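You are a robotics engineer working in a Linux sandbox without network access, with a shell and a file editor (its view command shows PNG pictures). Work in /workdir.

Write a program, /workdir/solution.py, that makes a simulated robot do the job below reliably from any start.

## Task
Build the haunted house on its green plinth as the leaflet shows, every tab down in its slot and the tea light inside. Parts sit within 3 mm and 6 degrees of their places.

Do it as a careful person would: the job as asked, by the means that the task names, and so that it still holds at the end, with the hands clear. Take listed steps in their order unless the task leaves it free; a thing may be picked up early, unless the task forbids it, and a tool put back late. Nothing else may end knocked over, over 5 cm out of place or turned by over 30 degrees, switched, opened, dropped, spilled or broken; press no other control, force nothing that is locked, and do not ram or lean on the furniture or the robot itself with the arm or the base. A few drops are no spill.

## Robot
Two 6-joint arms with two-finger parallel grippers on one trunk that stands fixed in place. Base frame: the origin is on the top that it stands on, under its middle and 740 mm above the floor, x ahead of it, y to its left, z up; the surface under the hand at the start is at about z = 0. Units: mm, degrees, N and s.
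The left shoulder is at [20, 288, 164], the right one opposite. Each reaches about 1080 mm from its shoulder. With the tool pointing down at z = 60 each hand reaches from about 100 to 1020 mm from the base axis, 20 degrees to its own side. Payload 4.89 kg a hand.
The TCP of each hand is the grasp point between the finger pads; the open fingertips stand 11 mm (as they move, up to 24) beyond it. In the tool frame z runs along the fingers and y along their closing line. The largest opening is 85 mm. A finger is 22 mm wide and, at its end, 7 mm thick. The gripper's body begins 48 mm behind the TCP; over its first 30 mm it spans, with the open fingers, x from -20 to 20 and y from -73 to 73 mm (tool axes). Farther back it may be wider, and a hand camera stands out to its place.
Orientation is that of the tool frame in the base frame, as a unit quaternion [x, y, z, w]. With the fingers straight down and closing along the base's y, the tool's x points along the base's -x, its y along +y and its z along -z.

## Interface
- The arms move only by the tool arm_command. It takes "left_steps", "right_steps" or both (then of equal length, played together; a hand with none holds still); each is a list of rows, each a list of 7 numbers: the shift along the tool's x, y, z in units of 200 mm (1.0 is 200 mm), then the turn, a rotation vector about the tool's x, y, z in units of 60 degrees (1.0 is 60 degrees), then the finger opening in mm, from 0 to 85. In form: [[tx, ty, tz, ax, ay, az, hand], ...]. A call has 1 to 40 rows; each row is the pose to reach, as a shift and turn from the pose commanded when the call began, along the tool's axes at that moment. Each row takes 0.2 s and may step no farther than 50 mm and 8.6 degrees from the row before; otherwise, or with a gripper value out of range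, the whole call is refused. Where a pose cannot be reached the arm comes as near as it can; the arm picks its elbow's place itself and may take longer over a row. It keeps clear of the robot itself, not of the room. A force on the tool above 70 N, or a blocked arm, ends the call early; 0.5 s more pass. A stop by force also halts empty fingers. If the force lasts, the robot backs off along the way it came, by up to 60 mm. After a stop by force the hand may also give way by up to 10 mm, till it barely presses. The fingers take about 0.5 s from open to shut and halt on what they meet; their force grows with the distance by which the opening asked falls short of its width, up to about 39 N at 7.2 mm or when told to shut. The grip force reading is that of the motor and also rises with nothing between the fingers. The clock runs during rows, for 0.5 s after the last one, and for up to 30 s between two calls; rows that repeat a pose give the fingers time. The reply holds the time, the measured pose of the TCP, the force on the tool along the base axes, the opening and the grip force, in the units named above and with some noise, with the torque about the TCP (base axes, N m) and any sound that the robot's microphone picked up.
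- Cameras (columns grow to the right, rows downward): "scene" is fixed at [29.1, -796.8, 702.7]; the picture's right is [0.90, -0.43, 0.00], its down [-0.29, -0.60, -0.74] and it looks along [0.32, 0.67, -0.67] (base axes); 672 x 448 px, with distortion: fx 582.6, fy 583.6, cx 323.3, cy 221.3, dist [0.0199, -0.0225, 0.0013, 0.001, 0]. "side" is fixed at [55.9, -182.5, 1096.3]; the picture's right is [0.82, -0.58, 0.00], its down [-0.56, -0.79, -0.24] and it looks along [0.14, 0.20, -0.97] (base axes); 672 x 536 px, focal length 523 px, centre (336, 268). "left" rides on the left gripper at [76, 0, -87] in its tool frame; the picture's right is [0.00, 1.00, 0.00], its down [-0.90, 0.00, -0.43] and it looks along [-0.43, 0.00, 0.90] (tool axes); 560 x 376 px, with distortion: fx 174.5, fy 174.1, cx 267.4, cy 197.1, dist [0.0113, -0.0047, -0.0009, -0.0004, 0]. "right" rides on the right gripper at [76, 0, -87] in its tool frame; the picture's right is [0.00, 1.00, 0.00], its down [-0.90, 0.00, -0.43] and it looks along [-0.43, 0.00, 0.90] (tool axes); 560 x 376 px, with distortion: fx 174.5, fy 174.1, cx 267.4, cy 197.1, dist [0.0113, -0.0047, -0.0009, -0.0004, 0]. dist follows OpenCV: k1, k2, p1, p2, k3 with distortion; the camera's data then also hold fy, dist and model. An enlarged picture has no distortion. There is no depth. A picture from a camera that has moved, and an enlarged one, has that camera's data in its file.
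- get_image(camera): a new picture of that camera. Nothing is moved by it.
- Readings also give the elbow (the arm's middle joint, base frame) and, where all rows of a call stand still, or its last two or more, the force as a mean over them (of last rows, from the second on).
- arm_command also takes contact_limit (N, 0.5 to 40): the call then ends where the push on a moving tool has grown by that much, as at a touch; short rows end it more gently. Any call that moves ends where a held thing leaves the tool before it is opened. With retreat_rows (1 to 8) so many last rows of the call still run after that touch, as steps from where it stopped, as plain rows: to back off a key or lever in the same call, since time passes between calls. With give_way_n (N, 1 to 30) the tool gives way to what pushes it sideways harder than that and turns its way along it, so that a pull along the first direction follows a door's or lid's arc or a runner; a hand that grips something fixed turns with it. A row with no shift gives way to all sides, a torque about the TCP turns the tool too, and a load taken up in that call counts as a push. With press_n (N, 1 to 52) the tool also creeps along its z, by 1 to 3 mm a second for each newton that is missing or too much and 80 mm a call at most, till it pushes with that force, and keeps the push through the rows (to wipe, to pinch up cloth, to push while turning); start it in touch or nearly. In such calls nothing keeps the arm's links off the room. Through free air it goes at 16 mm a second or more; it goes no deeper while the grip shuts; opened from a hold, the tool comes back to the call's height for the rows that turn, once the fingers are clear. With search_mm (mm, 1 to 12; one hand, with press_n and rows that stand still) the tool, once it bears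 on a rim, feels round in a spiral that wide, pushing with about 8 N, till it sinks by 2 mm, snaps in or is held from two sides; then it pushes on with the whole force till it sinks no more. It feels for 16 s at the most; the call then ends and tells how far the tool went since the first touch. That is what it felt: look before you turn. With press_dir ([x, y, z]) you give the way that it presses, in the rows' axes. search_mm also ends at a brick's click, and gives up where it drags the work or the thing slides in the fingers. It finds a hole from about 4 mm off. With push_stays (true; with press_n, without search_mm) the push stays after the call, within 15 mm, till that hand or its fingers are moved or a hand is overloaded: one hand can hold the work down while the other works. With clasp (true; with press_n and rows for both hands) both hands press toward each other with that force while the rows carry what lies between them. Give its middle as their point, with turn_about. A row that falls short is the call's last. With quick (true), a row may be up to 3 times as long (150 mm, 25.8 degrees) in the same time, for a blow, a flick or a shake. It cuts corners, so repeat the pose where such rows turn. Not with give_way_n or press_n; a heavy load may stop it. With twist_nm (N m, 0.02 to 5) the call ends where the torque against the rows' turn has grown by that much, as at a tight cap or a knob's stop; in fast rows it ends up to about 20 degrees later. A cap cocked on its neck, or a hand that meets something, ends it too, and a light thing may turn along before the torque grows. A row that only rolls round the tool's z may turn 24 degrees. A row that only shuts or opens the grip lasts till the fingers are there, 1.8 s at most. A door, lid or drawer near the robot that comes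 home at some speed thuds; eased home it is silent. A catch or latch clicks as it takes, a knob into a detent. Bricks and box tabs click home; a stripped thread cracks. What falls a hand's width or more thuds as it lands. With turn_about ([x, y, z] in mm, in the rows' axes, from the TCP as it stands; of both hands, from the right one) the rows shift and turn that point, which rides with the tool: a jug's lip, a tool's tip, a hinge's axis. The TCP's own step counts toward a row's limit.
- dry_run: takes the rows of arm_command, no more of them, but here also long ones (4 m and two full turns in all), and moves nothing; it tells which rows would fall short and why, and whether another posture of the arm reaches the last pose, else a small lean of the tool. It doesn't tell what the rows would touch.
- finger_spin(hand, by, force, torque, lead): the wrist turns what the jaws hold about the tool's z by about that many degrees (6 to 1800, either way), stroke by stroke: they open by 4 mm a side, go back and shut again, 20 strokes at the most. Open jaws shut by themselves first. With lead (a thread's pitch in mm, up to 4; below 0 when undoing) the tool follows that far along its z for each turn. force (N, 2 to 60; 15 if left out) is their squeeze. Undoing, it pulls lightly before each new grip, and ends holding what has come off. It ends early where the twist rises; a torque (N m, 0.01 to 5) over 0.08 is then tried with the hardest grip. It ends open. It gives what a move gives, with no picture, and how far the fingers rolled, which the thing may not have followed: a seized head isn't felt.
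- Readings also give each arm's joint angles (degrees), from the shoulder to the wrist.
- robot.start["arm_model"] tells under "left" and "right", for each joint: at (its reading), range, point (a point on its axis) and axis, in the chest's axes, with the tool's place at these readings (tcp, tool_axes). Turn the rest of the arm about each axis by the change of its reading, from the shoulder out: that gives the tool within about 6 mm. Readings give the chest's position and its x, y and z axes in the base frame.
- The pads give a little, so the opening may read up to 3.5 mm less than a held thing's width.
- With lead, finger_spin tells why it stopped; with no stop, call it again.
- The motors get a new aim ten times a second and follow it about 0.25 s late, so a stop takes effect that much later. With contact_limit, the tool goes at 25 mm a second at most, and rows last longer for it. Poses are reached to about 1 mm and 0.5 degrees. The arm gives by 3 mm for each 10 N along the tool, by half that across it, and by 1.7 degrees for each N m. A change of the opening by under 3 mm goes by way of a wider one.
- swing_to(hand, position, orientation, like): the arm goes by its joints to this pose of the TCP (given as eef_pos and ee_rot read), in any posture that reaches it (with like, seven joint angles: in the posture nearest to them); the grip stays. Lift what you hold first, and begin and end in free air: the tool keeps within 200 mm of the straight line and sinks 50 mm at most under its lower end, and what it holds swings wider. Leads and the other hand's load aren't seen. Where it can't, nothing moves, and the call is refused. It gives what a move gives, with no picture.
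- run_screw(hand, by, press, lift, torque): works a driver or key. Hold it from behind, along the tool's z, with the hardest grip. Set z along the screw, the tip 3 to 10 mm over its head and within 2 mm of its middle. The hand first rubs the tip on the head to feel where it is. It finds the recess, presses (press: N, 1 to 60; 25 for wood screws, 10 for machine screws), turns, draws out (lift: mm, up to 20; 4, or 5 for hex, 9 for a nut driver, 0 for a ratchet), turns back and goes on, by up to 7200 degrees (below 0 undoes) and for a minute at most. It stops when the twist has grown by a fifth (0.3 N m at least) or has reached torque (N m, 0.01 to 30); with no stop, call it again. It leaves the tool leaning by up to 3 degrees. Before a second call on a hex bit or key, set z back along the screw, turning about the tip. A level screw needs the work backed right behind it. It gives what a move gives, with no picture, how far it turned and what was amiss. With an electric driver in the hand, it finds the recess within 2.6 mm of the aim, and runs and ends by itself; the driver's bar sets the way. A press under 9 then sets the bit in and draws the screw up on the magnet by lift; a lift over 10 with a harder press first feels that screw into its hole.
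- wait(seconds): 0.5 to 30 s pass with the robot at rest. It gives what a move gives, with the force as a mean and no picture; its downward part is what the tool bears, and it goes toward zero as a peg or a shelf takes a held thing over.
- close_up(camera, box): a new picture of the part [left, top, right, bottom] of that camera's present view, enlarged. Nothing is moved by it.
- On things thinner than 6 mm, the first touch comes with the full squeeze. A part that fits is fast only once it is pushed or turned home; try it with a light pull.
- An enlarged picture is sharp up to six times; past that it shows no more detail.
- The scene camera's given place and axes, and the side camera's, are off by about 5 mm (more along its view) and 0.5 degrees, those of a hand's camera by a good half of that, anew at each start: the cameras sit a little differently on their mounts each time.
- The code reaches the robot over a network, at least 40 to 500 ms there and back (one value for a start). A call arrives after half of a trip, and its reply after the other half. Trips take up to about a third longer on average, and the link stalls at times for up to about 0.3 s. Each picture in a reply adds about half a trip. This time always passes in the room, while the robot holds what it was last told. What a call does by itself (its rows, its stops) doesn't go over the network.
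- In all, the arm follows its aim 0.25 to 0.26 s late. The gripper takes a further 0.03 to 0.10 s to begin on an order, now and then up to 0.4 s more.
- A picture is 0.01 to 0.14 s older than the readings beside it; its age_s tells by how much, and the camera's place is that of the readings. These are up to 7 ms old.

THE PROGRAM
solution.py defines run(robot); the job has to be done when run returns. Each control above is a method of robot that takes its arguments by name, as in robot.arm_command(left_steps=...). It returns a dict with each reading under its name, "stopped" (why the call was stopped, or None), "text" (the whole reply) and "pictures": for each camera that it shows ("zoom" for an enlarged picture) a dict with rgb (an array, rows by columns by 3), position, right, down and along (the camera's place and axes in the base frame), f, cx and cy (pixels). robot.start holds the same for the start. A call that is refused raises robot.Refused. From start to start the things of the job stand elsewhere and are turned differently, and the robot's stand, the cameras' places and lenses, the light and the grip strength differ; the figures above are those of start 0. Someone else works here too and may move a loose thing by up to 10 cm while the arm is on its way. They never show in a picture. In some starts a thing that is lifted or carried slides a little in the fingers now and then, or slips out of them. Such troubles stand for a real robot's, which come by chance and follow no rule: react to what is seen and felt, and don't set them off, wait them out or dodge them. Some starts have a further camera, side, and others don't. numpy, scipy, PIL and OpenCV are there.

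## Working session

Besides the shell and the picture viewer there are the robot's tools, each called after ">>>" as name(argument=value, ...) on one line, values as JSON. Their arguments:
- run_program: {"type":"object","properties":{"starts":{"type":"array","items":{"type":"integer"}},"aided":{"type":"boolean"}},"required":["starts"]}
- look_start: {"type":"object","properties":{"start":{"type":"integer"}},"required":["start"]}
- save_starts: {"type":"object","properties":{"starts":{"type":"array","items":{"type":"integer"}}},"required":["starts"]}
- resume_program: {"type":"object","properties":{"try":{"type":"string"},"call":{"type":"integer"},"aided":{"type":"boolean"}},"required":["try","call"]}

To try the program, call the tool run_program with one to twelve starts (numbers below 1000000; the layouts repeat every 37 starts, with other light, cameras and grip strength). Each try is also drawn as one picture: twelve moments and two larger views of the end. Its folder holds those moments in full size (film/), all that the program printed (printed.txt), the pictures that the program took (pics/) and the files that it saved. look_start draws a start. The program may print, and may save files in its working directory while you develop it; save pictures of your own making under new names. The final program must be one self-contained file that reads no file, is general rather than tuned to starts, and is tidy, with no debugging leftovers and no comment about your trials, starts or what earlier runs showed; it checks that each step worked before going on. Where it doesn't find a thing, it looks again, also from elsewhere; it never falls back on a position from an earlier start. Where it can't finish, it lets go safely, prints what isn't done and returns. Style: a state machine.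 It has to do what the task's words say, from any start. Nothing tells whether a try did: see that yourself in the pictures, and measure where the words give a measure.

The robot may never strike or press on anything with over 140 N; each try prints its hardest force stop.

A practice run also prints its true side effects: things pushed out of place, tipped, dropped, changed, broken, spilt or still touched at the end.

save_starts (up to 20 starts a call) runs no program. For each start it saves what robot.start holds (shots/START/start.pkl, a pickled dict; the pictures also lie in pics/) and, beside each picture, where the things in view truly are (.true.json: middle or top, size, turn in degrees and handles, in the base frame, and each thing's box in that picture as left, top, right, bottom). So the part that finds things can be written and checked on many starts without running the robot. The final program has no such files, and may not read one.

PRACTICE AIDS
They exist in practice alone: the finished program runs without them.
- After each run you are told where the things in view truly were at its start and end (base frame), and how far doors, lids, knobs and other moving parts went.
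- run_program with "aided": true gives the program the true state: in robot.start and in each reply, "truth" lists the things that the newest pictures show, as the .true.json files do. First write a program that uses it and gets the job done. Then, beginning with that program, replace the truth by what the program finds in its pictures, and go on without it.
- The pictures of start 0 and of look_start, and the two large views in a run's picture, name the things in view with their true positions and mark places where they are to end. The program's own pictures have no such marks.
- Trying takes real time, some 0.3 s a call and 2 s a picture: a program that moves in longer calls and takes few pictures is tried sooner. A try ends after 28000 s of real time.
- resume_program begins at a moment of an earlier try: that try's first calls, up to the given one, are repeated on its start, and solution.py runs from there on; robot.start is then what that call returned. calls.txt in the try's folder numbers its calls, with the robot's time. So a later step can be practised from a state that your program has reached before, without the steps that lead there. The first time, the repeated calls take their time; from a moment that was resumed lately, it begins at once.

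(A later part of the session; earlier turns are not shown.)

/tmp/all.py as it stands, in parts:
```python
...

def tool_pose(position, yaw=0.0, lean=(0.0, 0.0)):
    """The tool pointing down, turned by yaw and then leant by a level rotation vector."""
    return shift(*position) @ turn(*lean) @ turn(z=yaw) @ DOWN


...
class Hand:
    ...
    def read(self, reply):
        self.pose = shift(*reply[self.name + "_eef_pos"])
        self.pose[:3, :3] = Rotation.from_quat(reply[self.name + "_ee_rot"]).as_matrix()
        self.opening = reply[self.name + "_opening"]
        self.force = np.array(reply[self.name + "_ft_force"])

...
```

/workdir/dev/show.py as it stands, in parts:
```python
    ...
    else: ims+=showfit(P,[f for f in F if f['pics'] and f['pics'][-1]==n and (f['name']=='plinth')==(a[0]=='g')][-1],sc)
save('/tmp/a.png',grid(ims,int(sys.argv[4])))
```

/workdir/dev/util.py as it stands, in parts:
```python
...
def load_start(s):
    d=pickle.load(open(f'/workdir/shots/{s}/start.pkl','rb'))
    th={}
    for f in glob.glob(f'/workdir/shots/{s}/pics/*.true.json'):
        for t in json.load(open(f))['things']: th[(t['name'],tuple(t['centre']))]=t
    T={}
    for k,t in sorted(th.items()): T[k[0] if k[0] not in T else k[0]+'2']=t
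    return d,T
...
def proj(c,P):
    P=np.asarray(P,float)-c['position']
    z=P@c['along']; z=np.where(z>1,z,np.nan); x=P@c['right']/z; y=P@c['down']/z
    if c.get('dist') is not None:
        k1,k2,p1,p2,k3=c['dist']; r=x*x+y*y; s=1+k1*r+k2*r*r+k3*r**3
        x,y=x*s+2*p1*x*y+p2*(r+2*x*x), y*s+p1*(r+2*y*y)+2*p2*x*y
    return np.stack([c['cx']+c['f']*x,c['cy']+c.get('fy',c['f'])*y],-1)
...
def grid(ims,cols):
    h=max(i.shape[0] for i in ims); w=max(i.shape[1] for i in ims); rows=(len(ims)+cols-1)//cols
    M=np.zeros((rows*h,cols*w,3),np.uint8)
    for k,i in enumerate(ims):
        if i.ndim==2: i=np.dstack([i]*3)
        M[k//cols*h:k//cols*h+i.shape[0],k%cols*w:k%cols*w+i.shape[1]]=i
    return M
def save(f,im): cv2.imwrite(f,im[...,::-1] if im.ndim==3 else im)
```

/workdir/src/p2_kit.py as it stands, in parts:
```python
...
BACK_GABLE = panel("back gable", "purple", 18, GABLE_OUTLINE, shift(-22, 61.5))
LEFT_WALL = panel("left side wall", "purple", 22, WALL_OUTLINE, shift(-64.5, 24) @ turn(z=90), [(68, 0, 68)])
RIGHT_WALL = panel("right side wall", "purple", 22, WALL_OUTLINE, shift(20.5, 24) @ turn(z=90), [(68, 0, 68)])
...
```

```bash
        shape, best = hand.load.shape.moved(inverse(pads) @ hand.load.pose), Match(None)
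        for swing in (0, 20, -20, 45, -45, 70, -70):
            match = fit(shape, hand.pose @ pads @ turn(y=swing), pictures, np.array([5, 0.6, 5, 1, 7, 1]),
                        self.scene.kit(), (0.2, 0.4, 0.7, 1.0, 1.5))
            best = max(best, match, key=lambda each: each.sharpness * bool(each))
            if best.support > 0.75:
                break
        if not best:
            raise Setback("it does not sit in the fingers as it should")
        hand.load.pose = inverse(hand.pose) @ best.pose @ inverse(pads) @ hand.load.pose

    def measure_seated(self, kind, pictures):
        """Fits a built part, and says whether that fit lies in its place."""
        body = self.scene.parts[kind]
        match = fit(kind.shape, body.pose, pictures, np.array([2, 2, 3, 2, 2, 2]), self.scene.kit(body))
        error = untwist(inverse(body.pose) @ match.pose)
        return match, length(error[:3]) < 2.2 and length(error[3:5] if kind is TEA_LIGHT else error[3:]) < 4
EOF
cat > src/p9_build.py <<'EOF'


# ----------------------------------------------------------------------------------------------------------------------
# The state machine
# ----------------------------------------------------------------------------------------------------------------------

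class State(Enum):
    SURVEY = auto()
    NEXT_STEP = auto()
    LOCATE = auto()
    PICK = auto()
    HAND_OVER = auto()
    CARRY = auto()
    LOWER = auto()
    SEAT = auto()
    RELEASE = auto()
    CHECK = auto()
    REVIEW = auto()
    RECOVER = auto()
    PUT_DOWN = auto()
    STOP = auto()
    DONE = auto()


MOST_TRIES = 8  # how often a state may be entered for one part
MOST_TRIES_IN_HAND = 3
# Parts that pass close by built ones come down a little beside their seats, by this much along the plinth's x and y.
STAND_OFF = {LEFT_WALL: (0, -6), RIGHT_WALL: (0, -6), DOOR_GABLE: (0, -6), GHOST: (8, 0), TREE: (8, 0)}


class Builder:
    """Each state is a method that does its work, checks it and returns the next state, or raises a Setback."""

    def __init__(self, robot):
        self.hands = left, right = Hand(robot, "left", 1), Hand(robot, "right", -1)
        left.other, right.other = right, left
        self.scene = Scene()
        self.driver = Driver(self.scene)
        self.finder = Finder(self.scene, self.driver, self.hands)
        self.planner = Planner(self.scene, self.driver, self.hands)
        self.kind = self.hand = self.grasp = self.variant = self.trouble = None
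        self.calibrated = self.watched = self.reviewed = False
        self.tried, self.tries_in_hand = [], 0

    def run(self):
        state, entries = State.SURVEY, Counter()
        while state is not State.DONE:
            entries[self.kind, state] += 1
            if entries[self.kind, state] > MOST_TRIES:
                state = State.STOP
            try:
                state = getattr(self, state.name.lower())()
            except Setback as trouble:
                state, self.trouble = State.RECOVER, trouble

    # What the states share

    @property
    def part(self):
        return self.scene.parts[self.kind]

    @property
    def grasp_as_held(self):
        return replace(self.grasp, pose=inverse(self.hand.load.pose))

    @property
    def sinking(self):
        """How far the part goes down from its first possible touch to its seat."""
        return TAB_DEPTH if self.kind.tab else RING_HEIGHT

    def goal(self, lift=0.0, stand_off=False):
        """The pose of the part over its seat."""
        aside = np.multiply(STAND_OFF.get(self.kind, (0, 0)), stand_off)
        return self.scene.plinth.pose @ shift(*aside, lift) @ self.variant

    def tool_for(self, pose):
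        return pose @ inverse(self.hand.load.pose)

    def offset(self):
        """The held part's shift and turn from its seat, at its foot."""
        foot = shift(z=-TAB_DEPTH * bool(self.kind.tab))
        return untwist(inverse(self.goal() @ foot) @ self.hand.held.pose @ foot)

    def watch(self, tool, then=()):
        """Takes the free hand's camera to where it sees the held part when the tool is at a pose."""
        points = apply(tool, self.hand.load.points)
        self.watched = self.driver.face(self.hand.other, points, (42, 60), 270, facing=tool[:3, 1],
                                        beside=[tool, *then])

    def pictures(self, points, margin):
        return [hand.photograph(points, margin) for hand in (self.hand, self.hand.other)[:1 + self.watched]]

    def pictures_on_plinth(self, body):
        """Pictures of a body over or in its seat, placed by the plinth."""
        plinth = self.scene.plinth
        round_seat = np.clip(rectangle(110, 110, *self.kind.seat[:2, 3]), (-105, -80), (105, 80))
        pictures = self.pictures(np.concatenate([body.points, apply(plinth.pose, np.c_[round_seat, np.zeros(4)])]), 8)
        self.finder.anchor(pictures, [body])
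        return pictures

    def take(self, hand, grasp, pose):
        """From a hand's place before a part: looks at it once more, comes in and closes the fingers on it."""
        upright, clear = np.abs(pose[2, :3]), grasp.depth + 25
        match = fit(self.kind.shape, pose, [hand.photograph(apply(pose, self.kind.shape.points), 15)],
                    np.r_[1.5 - upright, 0.5 + 0.5 * upright], self.scene.kit(self.part))
        if not match:
            raise Setback("it is no longer where it was")
        tool, before = match.pose @ grasp.pose, hand.aim
        if hand.move(tool @ shift(z=-clear)) and hand.move(tool @ shift(z=-2), 10, contact_limit=5):
            hand.settle(tool, 0.6)
            hand.set_grip(0)
        if hand.grip > 0 or not -4.0 < hand.opening - grasp.width < 2.0:
            hand.let_go(grasp.opening, length(before[:3, 3] - hand.aim[:3, 3]))
            raise Setback("the fingers did not get hold of it")
        error = untwist(inverse(hand.pose) @ tool) * (1, 0, 1, 0, 1, 0)
        hand.load = Body(self.kind.shape, twist(error) @ inverse(grasp.pose))
        self.hand, self.grasp = hand, grasp

    def align(self, lift, tolerance):
        """Lines the part up over its seat, by as many small moves as the arm's coarse steps need."""
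        for attempt in range(6):
            self.hand.move(self.tool_for(self.goal(lift + 0.7 * (attempt % 3))), 5.0)
            x, y, _, _, _, yaw = np.abs(self.offset())
            if x < 0.8 and y + np.radians(yaw) * self.kind.tab < tolerance + 0.06 * attempt:
                break
            foot = self.goal(lift - TAB_DEPTH * bool(self.kind.tab))
            self.hand.aim = foot @ twist(self.offset() * (0.5, 0.5, 0, 0, 0, 0.5)) @ inverse(foot) @ self.hand.aim

    # The states

    def survey(self):
        self.finder.survey()
        self.calibrated = self.scene.plinth.pose is not None and self.finder.calibrate()
        if not self.calibrated:
            raise Setback("the plinth was not found")
        return State.NEXT_STEP

    def next_step(self):
        self.kind = next((kind for kind in STEPS if kind not in self.scene.plinth.seats), None)
        if self.kind in (ROOF, None) and not self.reviewed:
            return State.REVIEW
        return State.LOCATE if self.kind else State.STOP

    def locate(self):
        self.hand = None
        if not self.finder.examine(self.kind):
            raise Setback("it was not found")
        return State.PICK

    def pick(self):
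        plan = self.planner.picking(self.kind, self.tried)
        if not plan:
            raise Setback("no grasp has room")
        self.hand, self.tries_in_hand = plan.hand, 0
        self.tried.append(plan)
        hand, grasp, tool = plan.hand, plan.grasp, plan.pose @ plan.grasp.pose
        hand.grip = grasp.opening
        if not self.driver.go(hand, tool @ shift(z=-grasp.depth - 25), ways_near(tool, grasp)):
            raise Setback("the hand did not get to it")
        self.take(hand, grasp, plan.pose)
        self.scene.take_out(self.kind)
        free = shift(z=20) @ hand.aim
        if not hand.follow([*line(hand.aim, free, 5), *line(free, shift(z=40) @ free, 14)]):
            raise Setback("it did not come free")
        return State.CARRY if plan.direct else State.HAND_OVER

    def hand_over(self):
        """Passes the part to the other hand, which takes it as its seat needs."""
        giver, taker = self.hand, self.hand.other
        self.watch(giver.aim)
        self.finder.measure_load(giver, self.pictures(giver.held.points, 30))
        held = self.grasp_as_held
        plan = self.planner.handover(giver, self.kind, held)
        if not plan:
            return State.PUT_DOWN
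        taker.grip, self.watched = plan.grasp.opening, True
        if not (self.driver.go(giver, self.tool_for(plan.pose))
                and self.driver.go(taker, plan.pose @ plan.grasp.pose @ shift(z=-HANDOVER_BACK), alone=True)):
            raise Setback("the hands did not get together")
        self.finder.measure_load(giver, self.pictures(giver.held.points, 20))
        if length(giver.held.points - apply(plan.pose, self.kind.shape.points)).max() > 12:
            return State.HAND_OVER
        self.take(taker, plan.grasp, giver.held.pose)
        if not giver.let_go(held.opening, HANDOVER_BACK):
            raise Setback("the fingers did not come clear")
        return State.CARRY

    def carry(self):
        """Brings the part high over its seat, and measures how it sits in the fingers."""
        hand, scene = self.hand, self.scene
        plan = self.planner.seating(hand, self.kind, self.grasp_as_held)
        if not plan:
            return State.HAND_OVER
        self.variant = inverse(scene.plinth.pose) @ plan.pose
        highest = Body(scene.plinth.loaded_shape, scene.plinth.pose).points[:, 2].max()
        lift = max(highest + 25 - apply(plan.pose, self.kind.shape.points)[:, 2].min(), 50)
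        ways = ways_near(self.tool_for(plan.pose), self.grasp)
        if not self.driver.go(hand, self.tool_for(self.goal(lift, True)), ways):
            raise Setback("the hand did not get to its seat")
        self.watch(hand.aim, ways)
        self.finder.measure_load(hand, self.pictures_on_plinth(hand.held))
        slid = length(hand.held.points - apply(self.goal(lift, True), self.kind.shape.points)).max() > 6
        return State.CARRY if slid else State.LOWER

    def lower(self):
        """Brings the part just over its seat, and measures it against the plinth."""
        hand, low = self.hand, self.tool_for(self.goal(self.sinking + 15, True))
        self.watch(low, ways_near(self.tool_for(self.goal()), self.grasp))
        if not hand.follow([*line(hand.aim, at_height(low, hand.aim[2, 3])),
                            *line(at_height(low, hand.aim[2, 3]), low, 15)], contact_limit=5):
            raise Setback("it met something on its way down")
        self.finder.measure_load(hand, self.pictures_on_plinth(hand.held))
        return State.SEAT

    def seat(self):
        hand, tab = self.hand, self.kind.tab
        self.align(self.sinking + 2.5, 0.3 if tab else 0.5)
        hand.press_down(4, 8)
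        if tab and self.offset()[2] > TAB_DEPTH - 2.5:
            hand.press_down(8, 2, search_mm=3)
        force = 9 if tab else 4
        for _ in range(3):
            if hand.force[2] < 0.7 * force:
                hand.press_down(force, 6)
        if self.offset()[2] > 2.0:
            raise Setback("it does not go down into its seat")
        return State.RELEASE

    def release(self):
        self.scene.plinth.seats[self.kind], self.part.pose, self.reviewed = self.variant, self.goal(), False
        if not self.hand.let_go(self.grasp.opening, self.grasp.depth + 25):
            raise Setback("the fingers did not come clear")
        return State.CHECK

    def check(self):
        match, in_place = self.finder.measure_seated(self.kind, self.pictures_on_plinth(self.part))
        return State.NEXT_STEP if match and in_place else State.REVIEW

    def review(self):
        """Looks at what is built, as far as the roof leaves it within reach. What is amiss counts as not built."""
        plinth, self.hand = self.scene.plinth, None
        pictures = self.finder.close_views(Body(plinth.loaded_shape, plinth.pose).points, 3, 320.0)
        self.finder.anchor(pictures)
        for kind in STEPS[STEPS.index(ROOF) * (ROOF in plinth.seats):]:
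            if kind in plinth.seats:
                match, in_place = self.finder.measure_seated(kind, pictures)
                if match.count > 60 and (match.support < 0.4 or match.support > 0.65 and not in_place):
                    self.scene.take_out(kind, match.pose)
                    self.trouble = f"the {kind.name} is not in its place"
        self.reviewed = True
        return State.NEXT_STEP

    def recover(self):
        """Backs away, looks at the table anew and takes the step up again from where things are."""
        if not self.calibrated:
            return State.SURVEY
        hand, near = self.hand, None
        if hand:
            near = self.scene.plinth.centre if hand.load else hand.pose[:3, 3]
            hand.move(shift(z=np.clip(280 - hand.aim[2, 3], 1, 70)) @ hand.aim, 12, contact_limit=15)
        self.finder.survey(near)
        if hand and hand.load:
            self.tries_in_hand += 1
            return State.CARRY if self.tries_in_hand < MOST_TRIES_IN_HAND else State.PUT_DOWN
        if self.kind is None or self.kind in self.scene.plinth.seats:
            return State.REVIEW
        return State.LOCATE

    def put_down(self):
        """Lays the held part on free table."""
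        hand = self.hand
        if not any(self.driver.go(hand, pose) for pose in self.planner.setting_down(hand)[:20]):
            raise Setback("there is no free place to put it down")
        hand.move(shift(z=-40) @ hand.aim, 8, contact_limit=4)
        self.part.pose = hand.held.pose
        hand.let_go(max(self.grasp.opening, hand.opening + 10), self.grasp.depth + 25)
        return State.RECOVER

    def stop(self):
        """Lets go, takes the hands clear and tells how the job stands."""
        with suppress(Setback):
            if self.hand and self.hand.load:
                self.put_down()
        for hand in self.hands:
            with suppress(Setback):
                self.driver.go(hand, tool_pose([380, 300 * hand.side, 340]))
        missing = [kind.name for kind in STEPS if kind not in self.scene.plinth.seats]
        print(f"Not done: {', '.join(missing)} ({self.trouble})." if missing else "The haunted house is built.")
        return State.DONE


def run(robot):
    Builder(robot).run()
EOF
python3 - <<'EOF'
def sub(f,a,b,n=1):
    s=open(f).read(); assert a in s,(f,a); open(f,'w').write(s.replace(a,b,n))
sub('/workdir/src/p1_geometry.py','import itertools\n','import itertools\nfrom collections import Counter\nfrom contextlib import suppress\n')
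sub('/workdir/src/p3_vision.py','''def calibrate(plinth, pictures):
    """Corrects the plinth's pose and the mounts of the cameras that took the pictures, from all of them together."""
    cameras = list(dict.fromkeys(picture.camera for picture in pictures))
''','''def calibrate(plinth, pictures, cameras):
    """Corrects the plinth's pose and the cameras' mounts from all pictures together; says whether that worked."""
''')
sub('/workdir/src/p9_build.py','''            if entries[self.kind, state] > MOST_TRIES:''','''            if entries[self.kind, state] > MOST_TRIES * (1 + (state in (State.CARRY, State.RECOVER))):''')
EOF
cat > dev/hook.py <<'EOF'
import pickle, time, sys, traceback
np.set_printoptions(precision=2,suppress=True,linewidth=200)
DEV=dict(t=0,pics=[],truth={},calls=0,state='')
def say(*a):
    with open('log.txt','a') as f: print('%5.0f c%d'%(DEV['t'],DEV['calls']),*a,file=f)
class Spy:
    def __init__(s,r): s.r=r; s.start=r.start; s.Refused=r.Refused
    def __getattr__(s,n):
        f=getattr(s.r,n)
        def g(**k):
            r=f(**k); DEV['calls']+=1; DEV['t']=r.get('time_s',DEV['t'])
            if r.get('truth'):
                for t in r['truth']: DEV['truth'][t['name']]=t
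            if n=='close_up': DEV['z']=r['pictures']['zoom']
            extra=[l for l in r['text'].split('\n') if not l.startswith(('left_','right_','chest','time_s','truth','stopped in')) and 'joints allow' not in l] if n!='close_up' else []
            if r.get('stopped') or extra: say('      !',n,{a:b for a,b in k.items() if 'steps' not in a and a!='press_dir'},r.get('stopped'),'|'.join(extra)[:300])
            return r
        return g
_photo=Hand.photograph
def photograph(self,*a,**k):
    p=_photo(self,*a,**k); z=DEV['z']; p.number=len(DEV['pics']); DEV['pics'].append(1)
    e=dict(tag=DEV['state'],hand=self.name,data=dict(z,rgb=cv2.imencode('.png',np.asarray(z['rgb']))[1]),tool=p.tool,spheres=p.spheres,mount=self.camera.mount,wood=self.camera.wood)
    with open('pics.pkl','ab') as f: pickle.dump(e,f)
    return p
Hand.photograph=photograph
_fit=fit
def name_of(shape):
    for k in STEPS:
        if k.shape.prisms[0].outline is shape.prisms[0].outline: return k.name
    return 'plinth' if shape.prisms[0] is PLINTH.prisms[0] else 'holder'
def fit(shape,guess,pictures,spread,others=(),*a,**k):
    t=time.process_time(); m=_fit(shape,guess,pictures,spread,others,*a,**k)
    if len(pictures)<4: say('    fit',name_of(shape),[p.number for p in pictures],'sup %.2f/%.2f n%d'%(m.support,m.sharpness,m.count),'at',m.pose[:3,3].round(1),'yaw %.1f tilt %.1f'%(yaw_of(m.pose),tilt_of(m.pose)),'d',untwist(inverse(guess)@m.pose).round(1))
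    with open('fits.pkl','ab') as f: pickle.dump(dict(name=name_of(shape),frame=shape.prisms[0].frame,guess=guess,pose=m.pose,spread=spread,support=m.support,sharpness=m.sharpness,count=m.count,pics=[p.number for p in pictures],tools=[p.tool for p in pictures],mounts=[p.camera.mount for p in pictures],others=[(name_of(b.shape),b.pose) for b in others],state=DEV['state']),f)
    return m
_find=Finder.find
def find(self,pictures,shape,last,*a):
    t=time.process_time(); m=_find(self,pictures,shape,last,*a)
    say('    find',name_of(shape),'%d-%d'%(pictures[0].number,pictures[-1].number),'sup %.2f/%.2f n%d'%(m.support,m.sharpness,m.count),*(() if m.pose is None else ('at',Body(shape,m.pose).centre.round(1),'yaw %.1f tilt %.1f'%(yaw_of(m.pose),tilt_of(m.pose)))),'' if last is None or m.pose is None else 'moved %.1f'%length(m.pose[:3,3]-last[:3,3]),'%.1fs'%(time.process_time()-t))
    return m
Finder.find=find
def snapshot(b):
    sc=b.scene
    return dict(table=sc.table,stands=[(h.pose,{k.name:v for k,v in h.seats.items()}) for h in sc.stands],parts={k.name:p.pose for k,p in sc.parts.items()},leaflet=sc.leaflet.pose,cloths=[c.pose for c in sc.cloths],overviews=b.finder.overviews,
      hands=[dict(mount=h.camera.mount,wood=h.camera.wood,pose=h.pose,aim=h.aim,grip=h.grip,opening=h.opening,load=h.load and h.load.pose) for h in b.hands],kind=b.kind and b.kind.name,hand=b.hand and b.hand.name,grasp=b.grasp and vars(b.grasp),variant=b.variant,flags=(b.calibrated,b.watched,b.reviewed,b.tries_in_hand),dropped=set(DEV.get('dropped',())))
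def restore(b,s):
    sc=b.scene; K={k.name:k for k in STEPS}
    sc.table=s['table']; sc.leaflet.pose=s['leaflet']; b.finder.overviews=s['overviews']; DEV['dropped']=set(s['dropped'])
    for h,p in zip(sc.cloths,s['cloths']): h.pose=p
    for h,(p,seats) in zip(sc.stands,s['stands']): h.pose=p; h.seats={K[n]:v for n,v in seats.items()}
    for n,p in s['parts'].items(): sc.parts[K[n]].pose=p
    b.kind=K.get(s['kind']); b.variant=s['variant']; b.calibrated,b.watched,b.reviewed,b.tries_in_hand=s['flags']; b.grasp=s['grasp'] and Grasp(**s['grasp'])
    for h,d in zip(b.hands,s['hands']):
        h.camera.mount,h.camera.wood,h.pose,h.aim,h.grip,h.opening=d['mount'],d['wood'],d['pose'],d['aim'],d['grip'],d['opening']
        h.load=None if d['load'] is None else Body(b.kind.shape,d['load'])
        if h.name==s['hand']: b.hand=h
def wrap(name):
    f=getattr(Builder,name)
    def g(self):
        DEV['state']=name+' '+(self.kind.name if self.kind else ''); say(DEV['state'].upper())
        with open('states.pkl','ab') as o: pickle.dump(dict(call=DEV['calls'],state=name,npics=len(DEV['pics']),**snapshot(self)),o)
        try: r=f(self)
        except Setback as e:
            say('  SETBACK',e); DEV.setdefault('setbacks',[]).append('%s: %s'%(DEV['state'],e))
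            if len(DEV['setbacks'])>OPT.get('most',12): print('DEV ABORT',DEV['setbacks']); return State.DONE
            raise
        if name=='survey': say('  mounts',[untwist(inverse(CAMERA_MOUNT)@h.camera.mount) for h in self.hands],'plinth',self.scene.plinth.pose[:3,3],'cloths',[None if c.pose is None else c.pose[:2,3] for c in self.scene.cloths])
        if name=='check' and OPT.get('until')==self.kind.name: return State.DONE
        return r
    setattr(Builder,name,g)
for st in State:
    if st is not State.DONE: wrap(st.name.lower())
def wrap_plan(name):
    f=getattr(Planner,name)
    def plan(self,*a,**k):
        t=time.process_time(); p=f(self,*a,**k)
        if p: say('  '+name,p.hand.name,'direct' if p.direct else 'indirect','cost %.1f w%d o%d d%d'%(p.cost,p.grasp.width,p.grasp.opening,p.grasp.depth),'tcp',p.grasp.pose[:3,3].round(1),'along',p.grasp.pose[:3,2],'at',(p.pose@p.grasp.pose)[:3,3].round(),'lean %d'%(180-tilt_of(p.pose@p.grasp.pose)),'%.1fs'%(time.process_time()-t))
        return p
    setattr(Planner,name,plan)
wrap_plan('picking'); wrap_plan('handover')
_cmd=Hand.command
def command(self,poses,**o):
    b=DEV['b']; grip=self.grip
    if self.load and self is b.hand and DEV['state'].startswith('carry') and b.kind.name in OPT.get('drop',()) and b.kind.name not in DEV.setdefault('dropped',set()) and len(poses)>3:
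        DEV['dropped'].add(b.kind.name); n=max(1,int(len(poses)*DEV['random'].uniform(*OPT.get('when',(0,.7))))); poses=poses[:n+1]
        rows=self.rows(poses)
        for r in rows[-2:]: r[-1]=min(85.,self.opening+14.)
        r=self.robot.arm_command(**{self.name+'_steps':rows}); self.read(r); self.aim=self.pose; say('  DEV DROP at',self.pose[:3,3])
        poses=[self.aim]*4
    try: r=_cmd(self,poses,**o)
    finally:
        if DEV['state'].startswith('seat') and self.load: say('    ',{k:v for k,v in o.items() if k!='press_dir'},'off',b.offset(),'F',self.force,'open',self.opening)
        if DEV['state'].startswith(('pick','hand_over')) and grip==0 and len(poses)==3: say('     shut',self.name,self.opening,'F',self.force,self.other.force)
    if not r and 'press_n' not in o: say('      short',self.name,untwist(inverse(poses[-1])@self.pose),self.pose[:3,3],self.force)
    return r
Hand.command=command
OPT={}
def run(robot):
    b=DEV['b']=Builder(Spy(robot)); DEV['random']=np.random.default_rng(int(abs(b.hands[0].pose[0,3])*10)+OPT.get('seed',0))
    if 'resume' in OPT:
        R=OPT['resume']; f=open(R[0],'rb')
        while True:
            s=pickle.load(f)
            if s['call']==R[1] and (len(R)<3 or s['state']==R[2]): break
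        restore(b,s); DEV['calls']=s['call']; Builder.survey=lambda self,old=Builder.survey: (setattr(Builder,'survey',old),State[s['state'].upper()])[1]
    b.run()
    print('setbacks:',DEV.get('setbacks',[]))
EOF
cat > dev/build.py <<'EOF'
# build.py [hook] ["OPT dict"]  -> solution.py
import sys,glob
src=''.join(open(p).read() for p in sorted(glob.glob('/workdir/src/p*.py')))
for a in sys.argv[1:]:
    src+='\n\n'+(open(a).read() if a.endswith('.py') else 'OPT=dict(%s)\n'%a)
compile(src,'s','exec')
open('/workdir/solution.py','w').write(src)
EOF
cat > dev/fake.py <<'EOF'
class FakeRobot:
    def __init__(s,start): s.start=start
def fake(s):
    d,T=load_start(s); r=FakeRobot(d)
    L,R=Hand(r,'left',1),Hand(r,'right',-1); L.other,R.other=R,L
    scene=Scene(); P=lambda n,z: shift(*T[n]['centre'][:2],z)@turn(z=T[n]['yaw'])
    scene.put_stand(scene.plinth,P('house plinth',24))
    for st,n,alt in zip(scene.stands[1:],('wall holder','figure holder'),((BACK_GABLE,'back gable'),(TREE,'bare tree'))):
        scene.put_stand(st,P(n,16) if n in T else P(alt[1],16)@inverse(st.seats[alt[0]]))
    scene.parts[ROOF].pose=P('house roof',T['house roof']['centre'][2]+15.2); scene.parts[TEA_LIGHT].pose=P('battery tea light',T['battery tea light']['centre'][2]-18)
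    for c,n in zip(scene.cloths,('purple t-shirt','orange t-shirt')):
        if n in T: c.pose=shift(*T[n]['centre'][:2])
    return scene,Driver(scene),(L,R),T
EOF
cat > /tmp/t7.py <<'EOF'
exec(open('/workdir/dev/lib.py').read())
exec(open('/workdir/dev/fake.py').read())
for s in map(int,sys.argv[1:]):
    try: scene,D,hands,T=fake(s)
    except KeyError as e: print(s,'missing',e); continue
    P=Planner(scene,D,hands); out=[]; t=time.time()
    for k in STEPS:
        p=P.picking(k,[])
        if not p: out.append(k.name[:5]+':NONE')
        else: out.append('%s:%s%s w%d l%d c%.1f'%(k.name[:5],p.hand.name[0],'' if p.direct else '*HAND*',p.grasp.width,40*lean_cost(p.pose@p.grasp.pose),p.cost))
        scene.take_out(k,scene.seat(k)); scene.plinth.seats[k]=k.seat
    print(s,round(time.time()-t),'|'.join(out),flush=True)
EOF
(python3 /tmp/t7.py $(seq 0 2 36) > /tmp/o1.txt 2>&1 &) ; timeout 560 python3 /tmp/t7.py $(seq 1 2 35) > /tmp/o2.txt 2>&1; cat /tmp/o1.txt /tmp/o2.txt | sort -n
```

```text
0 25 tea l:l w37 l0 c3.3|back :l w5 l0 c0.4|left :l w5 l0 c0.3|right:l w5 l15 c1.5|door :l w5 l0 c0.4|roof:r w5 l0 c1.0|ghost:r w5 l0 c0.3|tree:r w5 l0 c0.6|fence:r w60 l15 c2.6|grave:r w34 l15 c2.5
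1 35 tea l:l w37 l0 c3.3|back :l w5 l0 c0.4|left :l w5 l0 c0.3|right:l w5 l15 c2.3|door :l w5 l0 c0.4|roof:r w5 l0 c1.0|ghost:r w5 l0 c0.4|tree:r w5 l0 c0.6|fence:r w60 l15 c2.4|grave:r w34 l15 c2.6
2 23 tea l:r w37 l0 c3.3|back :l w5 l0 c0.4|left :l w5 l0 c0.3|right:l w5 l15 c2.0|door :l w5 l0 c0.4|roof:r w5 l0 c0.9|ghost:r w5 l0 c0.4|tree:r w5 l0 c0.7|fence:r w60 l15 c2.5|grave:l w5 l15 c2.5
3 18 tea l:r w37 l0 c3.3|back :l w5 l0 c0.4|left :l w5 l0 c0.3|right:l w5 l15 c1.3|door :l w5 l0 c0.4|roof:r w5 l0 c0.9|ghost:r w5 l0 c0.4|tree:r w5 l0 c0.7|fence:r w60 l15 c2.5|grave:r w34 l15 c2.6
4 19 tea l:l w37 l0 c3.3|back :l w5 l0 c0.4|left :l w5 l0 c0.3|right:l w5 l15 c1.2|door :l w5 l0 c0.4|roof:r w5 l0 c1.0|ghost:r w5 l0 c0.3|tree:r w5 l0 c0.6|fence:r w60 l15 c2.5|grave:r w34 l15 c2.6
5 28 tea l:l w37 l0 c3.3|back :l w5 l0 c0.4|left :l w5 l0 c0.3|right:l w5 l15 c2.1|door :l w5 l0 c0.4|roof:r w5 l0 c1.0|ghost:r w5 l0 c0.3|tree:r w5 l0 c0.7|fence:r w60 l15 c2.3|grave:r w34 l15 c2.7
6 68 tea l:NONE|back :l w5 l0 c0.4|left :l w5 l0 c0.3|right:l w5 l15 c2.1|door :l w5 l0 c0.4|roof:r w5 l0 c0.9|ghost:r w5 l0 c0.4|tree:r w5 l0 c0.7|fence:r w60 l15 c2.4|grave:r w34 l15 c2.6
7 28 tea l:l w37 l0 c3.3|back :l w5 l0 c0.4|left :l w5 l0 c0.3|right:l w5 l15 c2.0|door :l w5 l0 c0.4|roof:r w5 l0 c0.9|ghost:r w5 l0 c0.3|tree:r w5 l0 c0.7|fence:r w60 l15 c2.4|grave:r w34 l15 c2.6
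8 32 tea l:l w37 l0 c3.3|back :l w5 l0 c0.4|left :l w5 l0 c0.3|right:l w5 l15 c2.0|door :l w5 l0 c0.4|roof:r w5 l15 c2.5|ghost:r w5 l0 c0.4|tree:r w5 l0 c0.7|fence:r w60 l15 c2.3|grave:r w34 l15 c2.7
9 30 tea l:l w37 l0 c3.3|back :l w5 l0 c0.4|left :l w5 l15 c1.4|right:r w5 l0 c3.5|door :l w5 l0 c0.5|roof:r w5 l0 c0.9|ghost:r w5 l0 c0.5|tree:r w5 l0 c0.6|fence:r w60 l0 c2.3|grave:r w5 l15 c2.3
10 79 tea l:NONE|back :l w5 l0 c0.4|left :l w5 l0 c0.4|right:l w5 l15 c2.1|door :l w5 l0 c0.4|roof:r w5 l0 c1.0|ghost:r w5 l0 c0.4|tree:r w5 l0 c0.7|fence:r w60 l15 c2.4|grave:r w34 l15 c2.6
11 20 tea l:l w37 l0 c3.3|back :l w5 l0 c0.4|left :l w5 l0 c0.3|right:l w5 l15 c1.2|door :l w5 l0 c0.4|roof:r w5 l0 c1.0|ghost:r w5 l0 c0.3|tree:r w5 l0 c0.7|fence:r w60 l15 c2.5|grave:r w34 l15 c2.6
12 31 tea l:l w37 l0 c3.3|back :l w5 l0 c0.4|left :l w5 l0 c0.3|right:l w5 l15 c2.1|door :l w5 l0 c0.5|roof:r w5 l0 c1.3|ghost:r w5 l0 c0.5|tree:r w5 l0 c0.6|fence:r w60 l15 c2.4|grave:r w34 l15 c2.6
13 80 tea l:NONE|back :l w5 l0 c0.4|left :l w5 l0 c0.3|right:l w5 l15 c2.1|door :l w5 l0 c0.4|roof:r w5 l0 c0.9|ghost:r w5 l0 c0.4|tree:r w5 l0 c0.7|fence:r w60 l15 c2.3|grave:r w34 l15 c2.7
14 36 tea l:l w37 l0 c3.3|back :l w5 l0 c0.4|left :l w5 l0 c0.3|right:l w5 l15 c2.1|door :l w5 l0 c0.4|roof:r w5 l0 c0.9|ghost:r w5 l0 c0.5|tree:r w5 l0 c0.6|fence:r w60 l15 c2.4|grave:r w34 l15 c2.6
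15 37 tea l:l w37 l0 c3.3|back :l w5 l0 c0.4|left :l w5 l0 c0.3|right:r w5 l0 c2.5|door :l w5 l0 c0.5|roof:r w5 l0 c1.0|ghost:r w5 l0 c0.5|tree:r w5 l0 c0.6|fence:r w60 l15 c2.4|grave:r w34 l15 c2.6
16 75 tea l:l w37 l45 c7.9|back :l w5 l0 c0.4|left :l w5 l0 c0.3|right:r w5 l15 c1.5|door :l w5 l0 c0.4|roof:l w5 l0 c1.0|ghost:r w5 l0 c0.5|tree:r w5 l0 c0.6|fence:r w60 l15 c2.4|grave:r w34 l15 c2.6
17 35 tea l:l w37 l0 c3.3|back :l w5 l0 c0.4|left :l w5 l0 c0.3|right:l w5 l15 c2.0|door :l w5 l0 c0.4|roof:r w5 l0 c1.0|ghost:r w5 l0 c0.4|tree:r w5 l0 c0.7|fence:r w60 l15 c2.4|grave:r w34 l15 c2.6
18 35 tea l:l w37 l0 c3.3|back :l w5 l0 c0.4|left :l w5 l0 c0.3|right:l w5 l15 c2.1|door :l w5 l0 c0.4|roof:r w5 l0 c1.0|ghost:r w5 l0 c0.4|tree:r w5 l0 c0.6|fence:r w60 l15 c2.4|grave:r w34 l15 c2.6
19 133 tea l:l w37 l15 c4.3|back :l w5 l0 c1.2|left :l w5 l15 c1.4|right:l w5 l45 c3.9|door :l w5 l0 c0.4|roof:r w5 l0 c1.0|ghost:r w5 l0 c1.0|tree:r w5 l0 c0.6|fence:r w5 l15 c4.2|grave:r w34 l45 c4.3
20 31 tea l:l w37 l0 c3.3|back :l w5 l0 c0.4|left :l w5 l15 c1.2|right:l w5 l15 c3.0|door :l w5 l0 c0.4|roof:r w5 l0 c1.0|ghost:r w5 l0 c0.3|tree:r w5 l0 c0.6|fence:r w60 l0 c2.2|grave:r w5 l15 c2.3
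21 32 tea l:l w37 l0 c3.3|back :l w5 l0 c0.4|left :l w5 l0 c0.3|right:l w5 l15 c2.0|door :l w5 l0 c0.4|roof:r w5 l0 c0.9|ghost:r w5 l0 c0.4|tree:r w5 l0 c0.7|fence:r w60 l15 c2.4|grave:r w34 l15 c2.6
22 37 tea l:l w37 l0 c3.3|back :l w5 l0 c0.4|left :l w5 l0 c0.3|right:l w5 l29 c2.3|door :l w5 l0 c0.4|roof:r w5 l0 c0.9|ghost:r w5 l0 c0.4|tree:r w5 l0 c0.7|fence:r w60 l15 c2.4|grave:r w34 l15 c2.6
23 31 tea l:l w37 l0 c3.3|back :l w5 l0 c0.4|left :l w5 l0 c0.3|right:l w5 l15 c2.0|door :l w5 l0 c0.4|roof:r w5 l0 c1.0|ghost:r w5 l0 c0.3|tree:r w5 l0 c0.7|fence:r w60 l15 c2.4|grave:r w34 l15 c2.6
24 56 tea l:r w37 l15 c8.1|back :l w5 l0 c0.4|left :l w5 l0 c0.3|right:l w5 l15 c2.0|door :l w5 l0 c0.4|roof:r w5 l0 c1.0|ghost:r w5 l0 c0.4|tree:r w5 l0 c0.6|fence:r w60 l15 c2.4|grave:r w34 l15 c2.6
25 31 tea l:r w37 l0 c3.3|back :l w5 l0 c0.4|left :l w5 l0 c0.3|right:r w5 l15 c1.9|door :l w5 l0 c0.4|roof:r w5 l0 c1.1|ghost:r w5 l0 c0.5|tree:r w5 l0 c0.6|fence:r w60 l15 c2.4|grave:r w34 l15 c2.6
```

```bash
cd /workdir && cat > /tmp/u2.py <<'EOF'
exec(open('/workdir/dev/lib.py').read())
ims=[]
for s in (6,10,13,16,24,19):
    d,T=load_start(s)
    t=T['battery tea light']; print(s,np.round(t['centre']),t.get('size'),'holder',np.round(T.get('wall holder',{'centre':[0]})['centre']),[ (n,np.round(T[n]['centre'][:2])) for n in T if 'side wall' in n])
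    c=d['pictures'].get('side',d['pictures']['left']); 
    from util import proj
    c=dict(c); 
    for k in ('position','right','down','along'): c[k]=np.array(c[k])
    c=dict(d['pictures']['left'])
    for k in ('position','right','down','along'): c[k]=np.array(c[k])
    u=proj(c,t['centre']).astype(int); im=np.pad(np.asarray(c['rgb']),((100,100),(100,100),(0,0)))[u[1]+40:u[1]+160,u[0]+20:u[0]+180]
    im=cv2.resize(im,None,fx=2.2,fy=2.2,interpolation=cv2.INTER_CUBIC); cv2.putText(im,str(s),(3,16),0,.6,(255,255,0)); ims.append(im)
save('/tmp/a.png',grid(ims,3))
EOF
python3 /tmp/u2.py; cat /tmp/o1.txt /tmp/o2.txt | sort -n | tail -n +27
```

```text
6 [184. 383.  18.] [37.0, 37.0, 36.0] holder [273. 300.   8.] [('side wall', array([236., 280.])), ('side wall2', array([236., 400.]))]Traceback (most recent call last):
  File "/tmp/u2.py", line 13, in <module>
    im=cv2.resize(im,None,fx=2.2,fy=2.2,interpolation=cv2.INTER_CUBIC); cv2.putText(im,str(s),(3,16),0,.6,(255,255,0)); ims.append(im)
cv2.error: OpenCV(4.12.0) /io/opencv/modules/imgproc/src/resize.cpp:4208: error: (-215:Assertion failed) !ssize.empty() in function 'resize'
```

View /tmp/a.png

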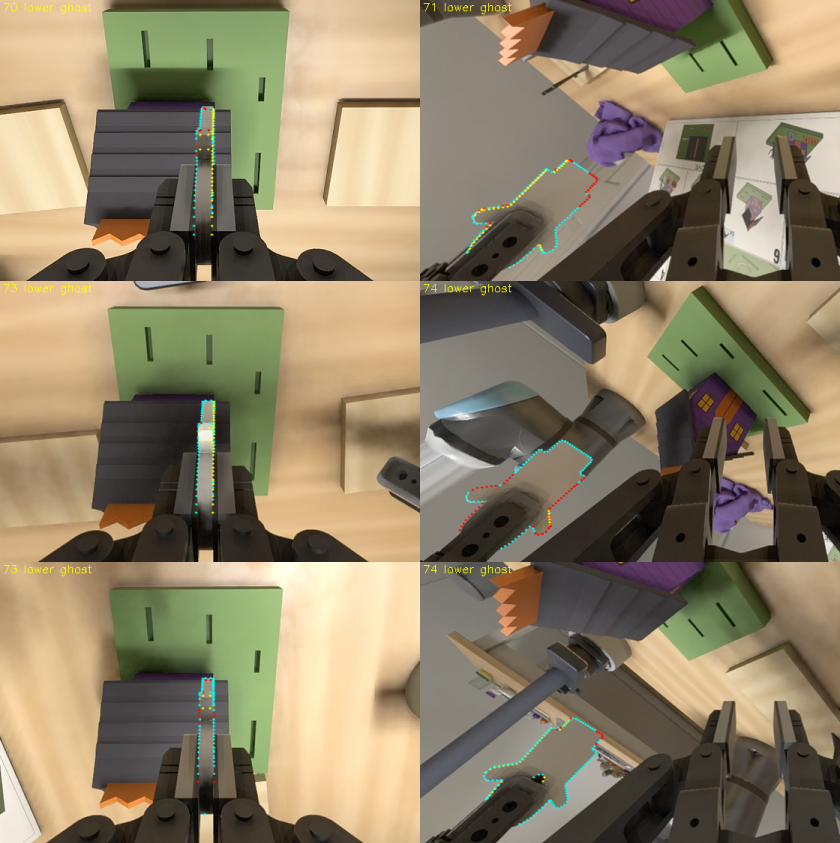

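```bash
cd /workdir && cat > /tmp/u2.py <<'EOF'
exec(open('/workdir/dev/lib.py').read())
from util import proj
ims=[]
for s in (6,10,13,16,24,19):
    d,T=load_start(s)
    t=T['battery tea light']; print(s,np.round(t['centre']),'holder',np.round(T.get('wall holder',{'centre':[0]})['centre']),[ (np.round(T[n]['centre'][:2])) for n in T if 'side wall' in n])
    c=dict(d['pictures'].get('side',d['pictures']['scene']))
    for k in ('position','right','down','along'): c[k]=np.array(c[k])
    u=proj(c,t['centre']).astype(int); im=np.pad(np.asarray(c['rgb']),((200,200),(200,200),(0,0)))[u[1]+130:u[1]+270,u[0]+110:u[0]+290]
    im=cv2.resize(im,None,fx=2,fy=2,interpolation=cv2.INTER_CUBIC); cv2.putText(im,str(s),(3,16),0,.6,(255,255,0)); cv2.circle(im,(180,140),3,(0,255,255)); ims.append(im)
save('/tmp/a.png',grid(ims,3))
EOF
python3 /tmp/u2.py; cat /tmp/o1.txt /tmp/o2.txt | sort -n | tail -n +27 | cut -c1-250; pgrep -fa t7.py
```

```text
6 [184. 383.  18.] holder [273. 300.   8.] [array([236., 280.]), array([236., 400.])]
10 [172. 456.  18.] holder [273. 300.   8.] [array([236., 280.]), array([236., 400.])]
13 [191. 353.  25.] holder [273. 300.   8.] [array([236., 280.]), array([236., 400.])]
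16 [161. 364.  18.] holder [0] [array([232., 274.])]
24 [191. 424.  18.] holder [273. 292.   8.] [array([235., 273.]), array([238., 393.])]
19 [265. 492.  18.] holder [0] [array([186., 280.]), array([186., 400.])]
26 33 tea l:l w37 l0 c3.4|back :l w5 l0 c0.4|left :l w5 l0 c0.3|right:l w5 l15 c2.0|door :l w5 l0 c0.4|roof:r w5 l0 c0.9|ghost:r w5 l0 c0.3|tree:r w5 l0 c0.7|fence:r w60 l15 c2.4|grave:r w34 l15 c2.6
```

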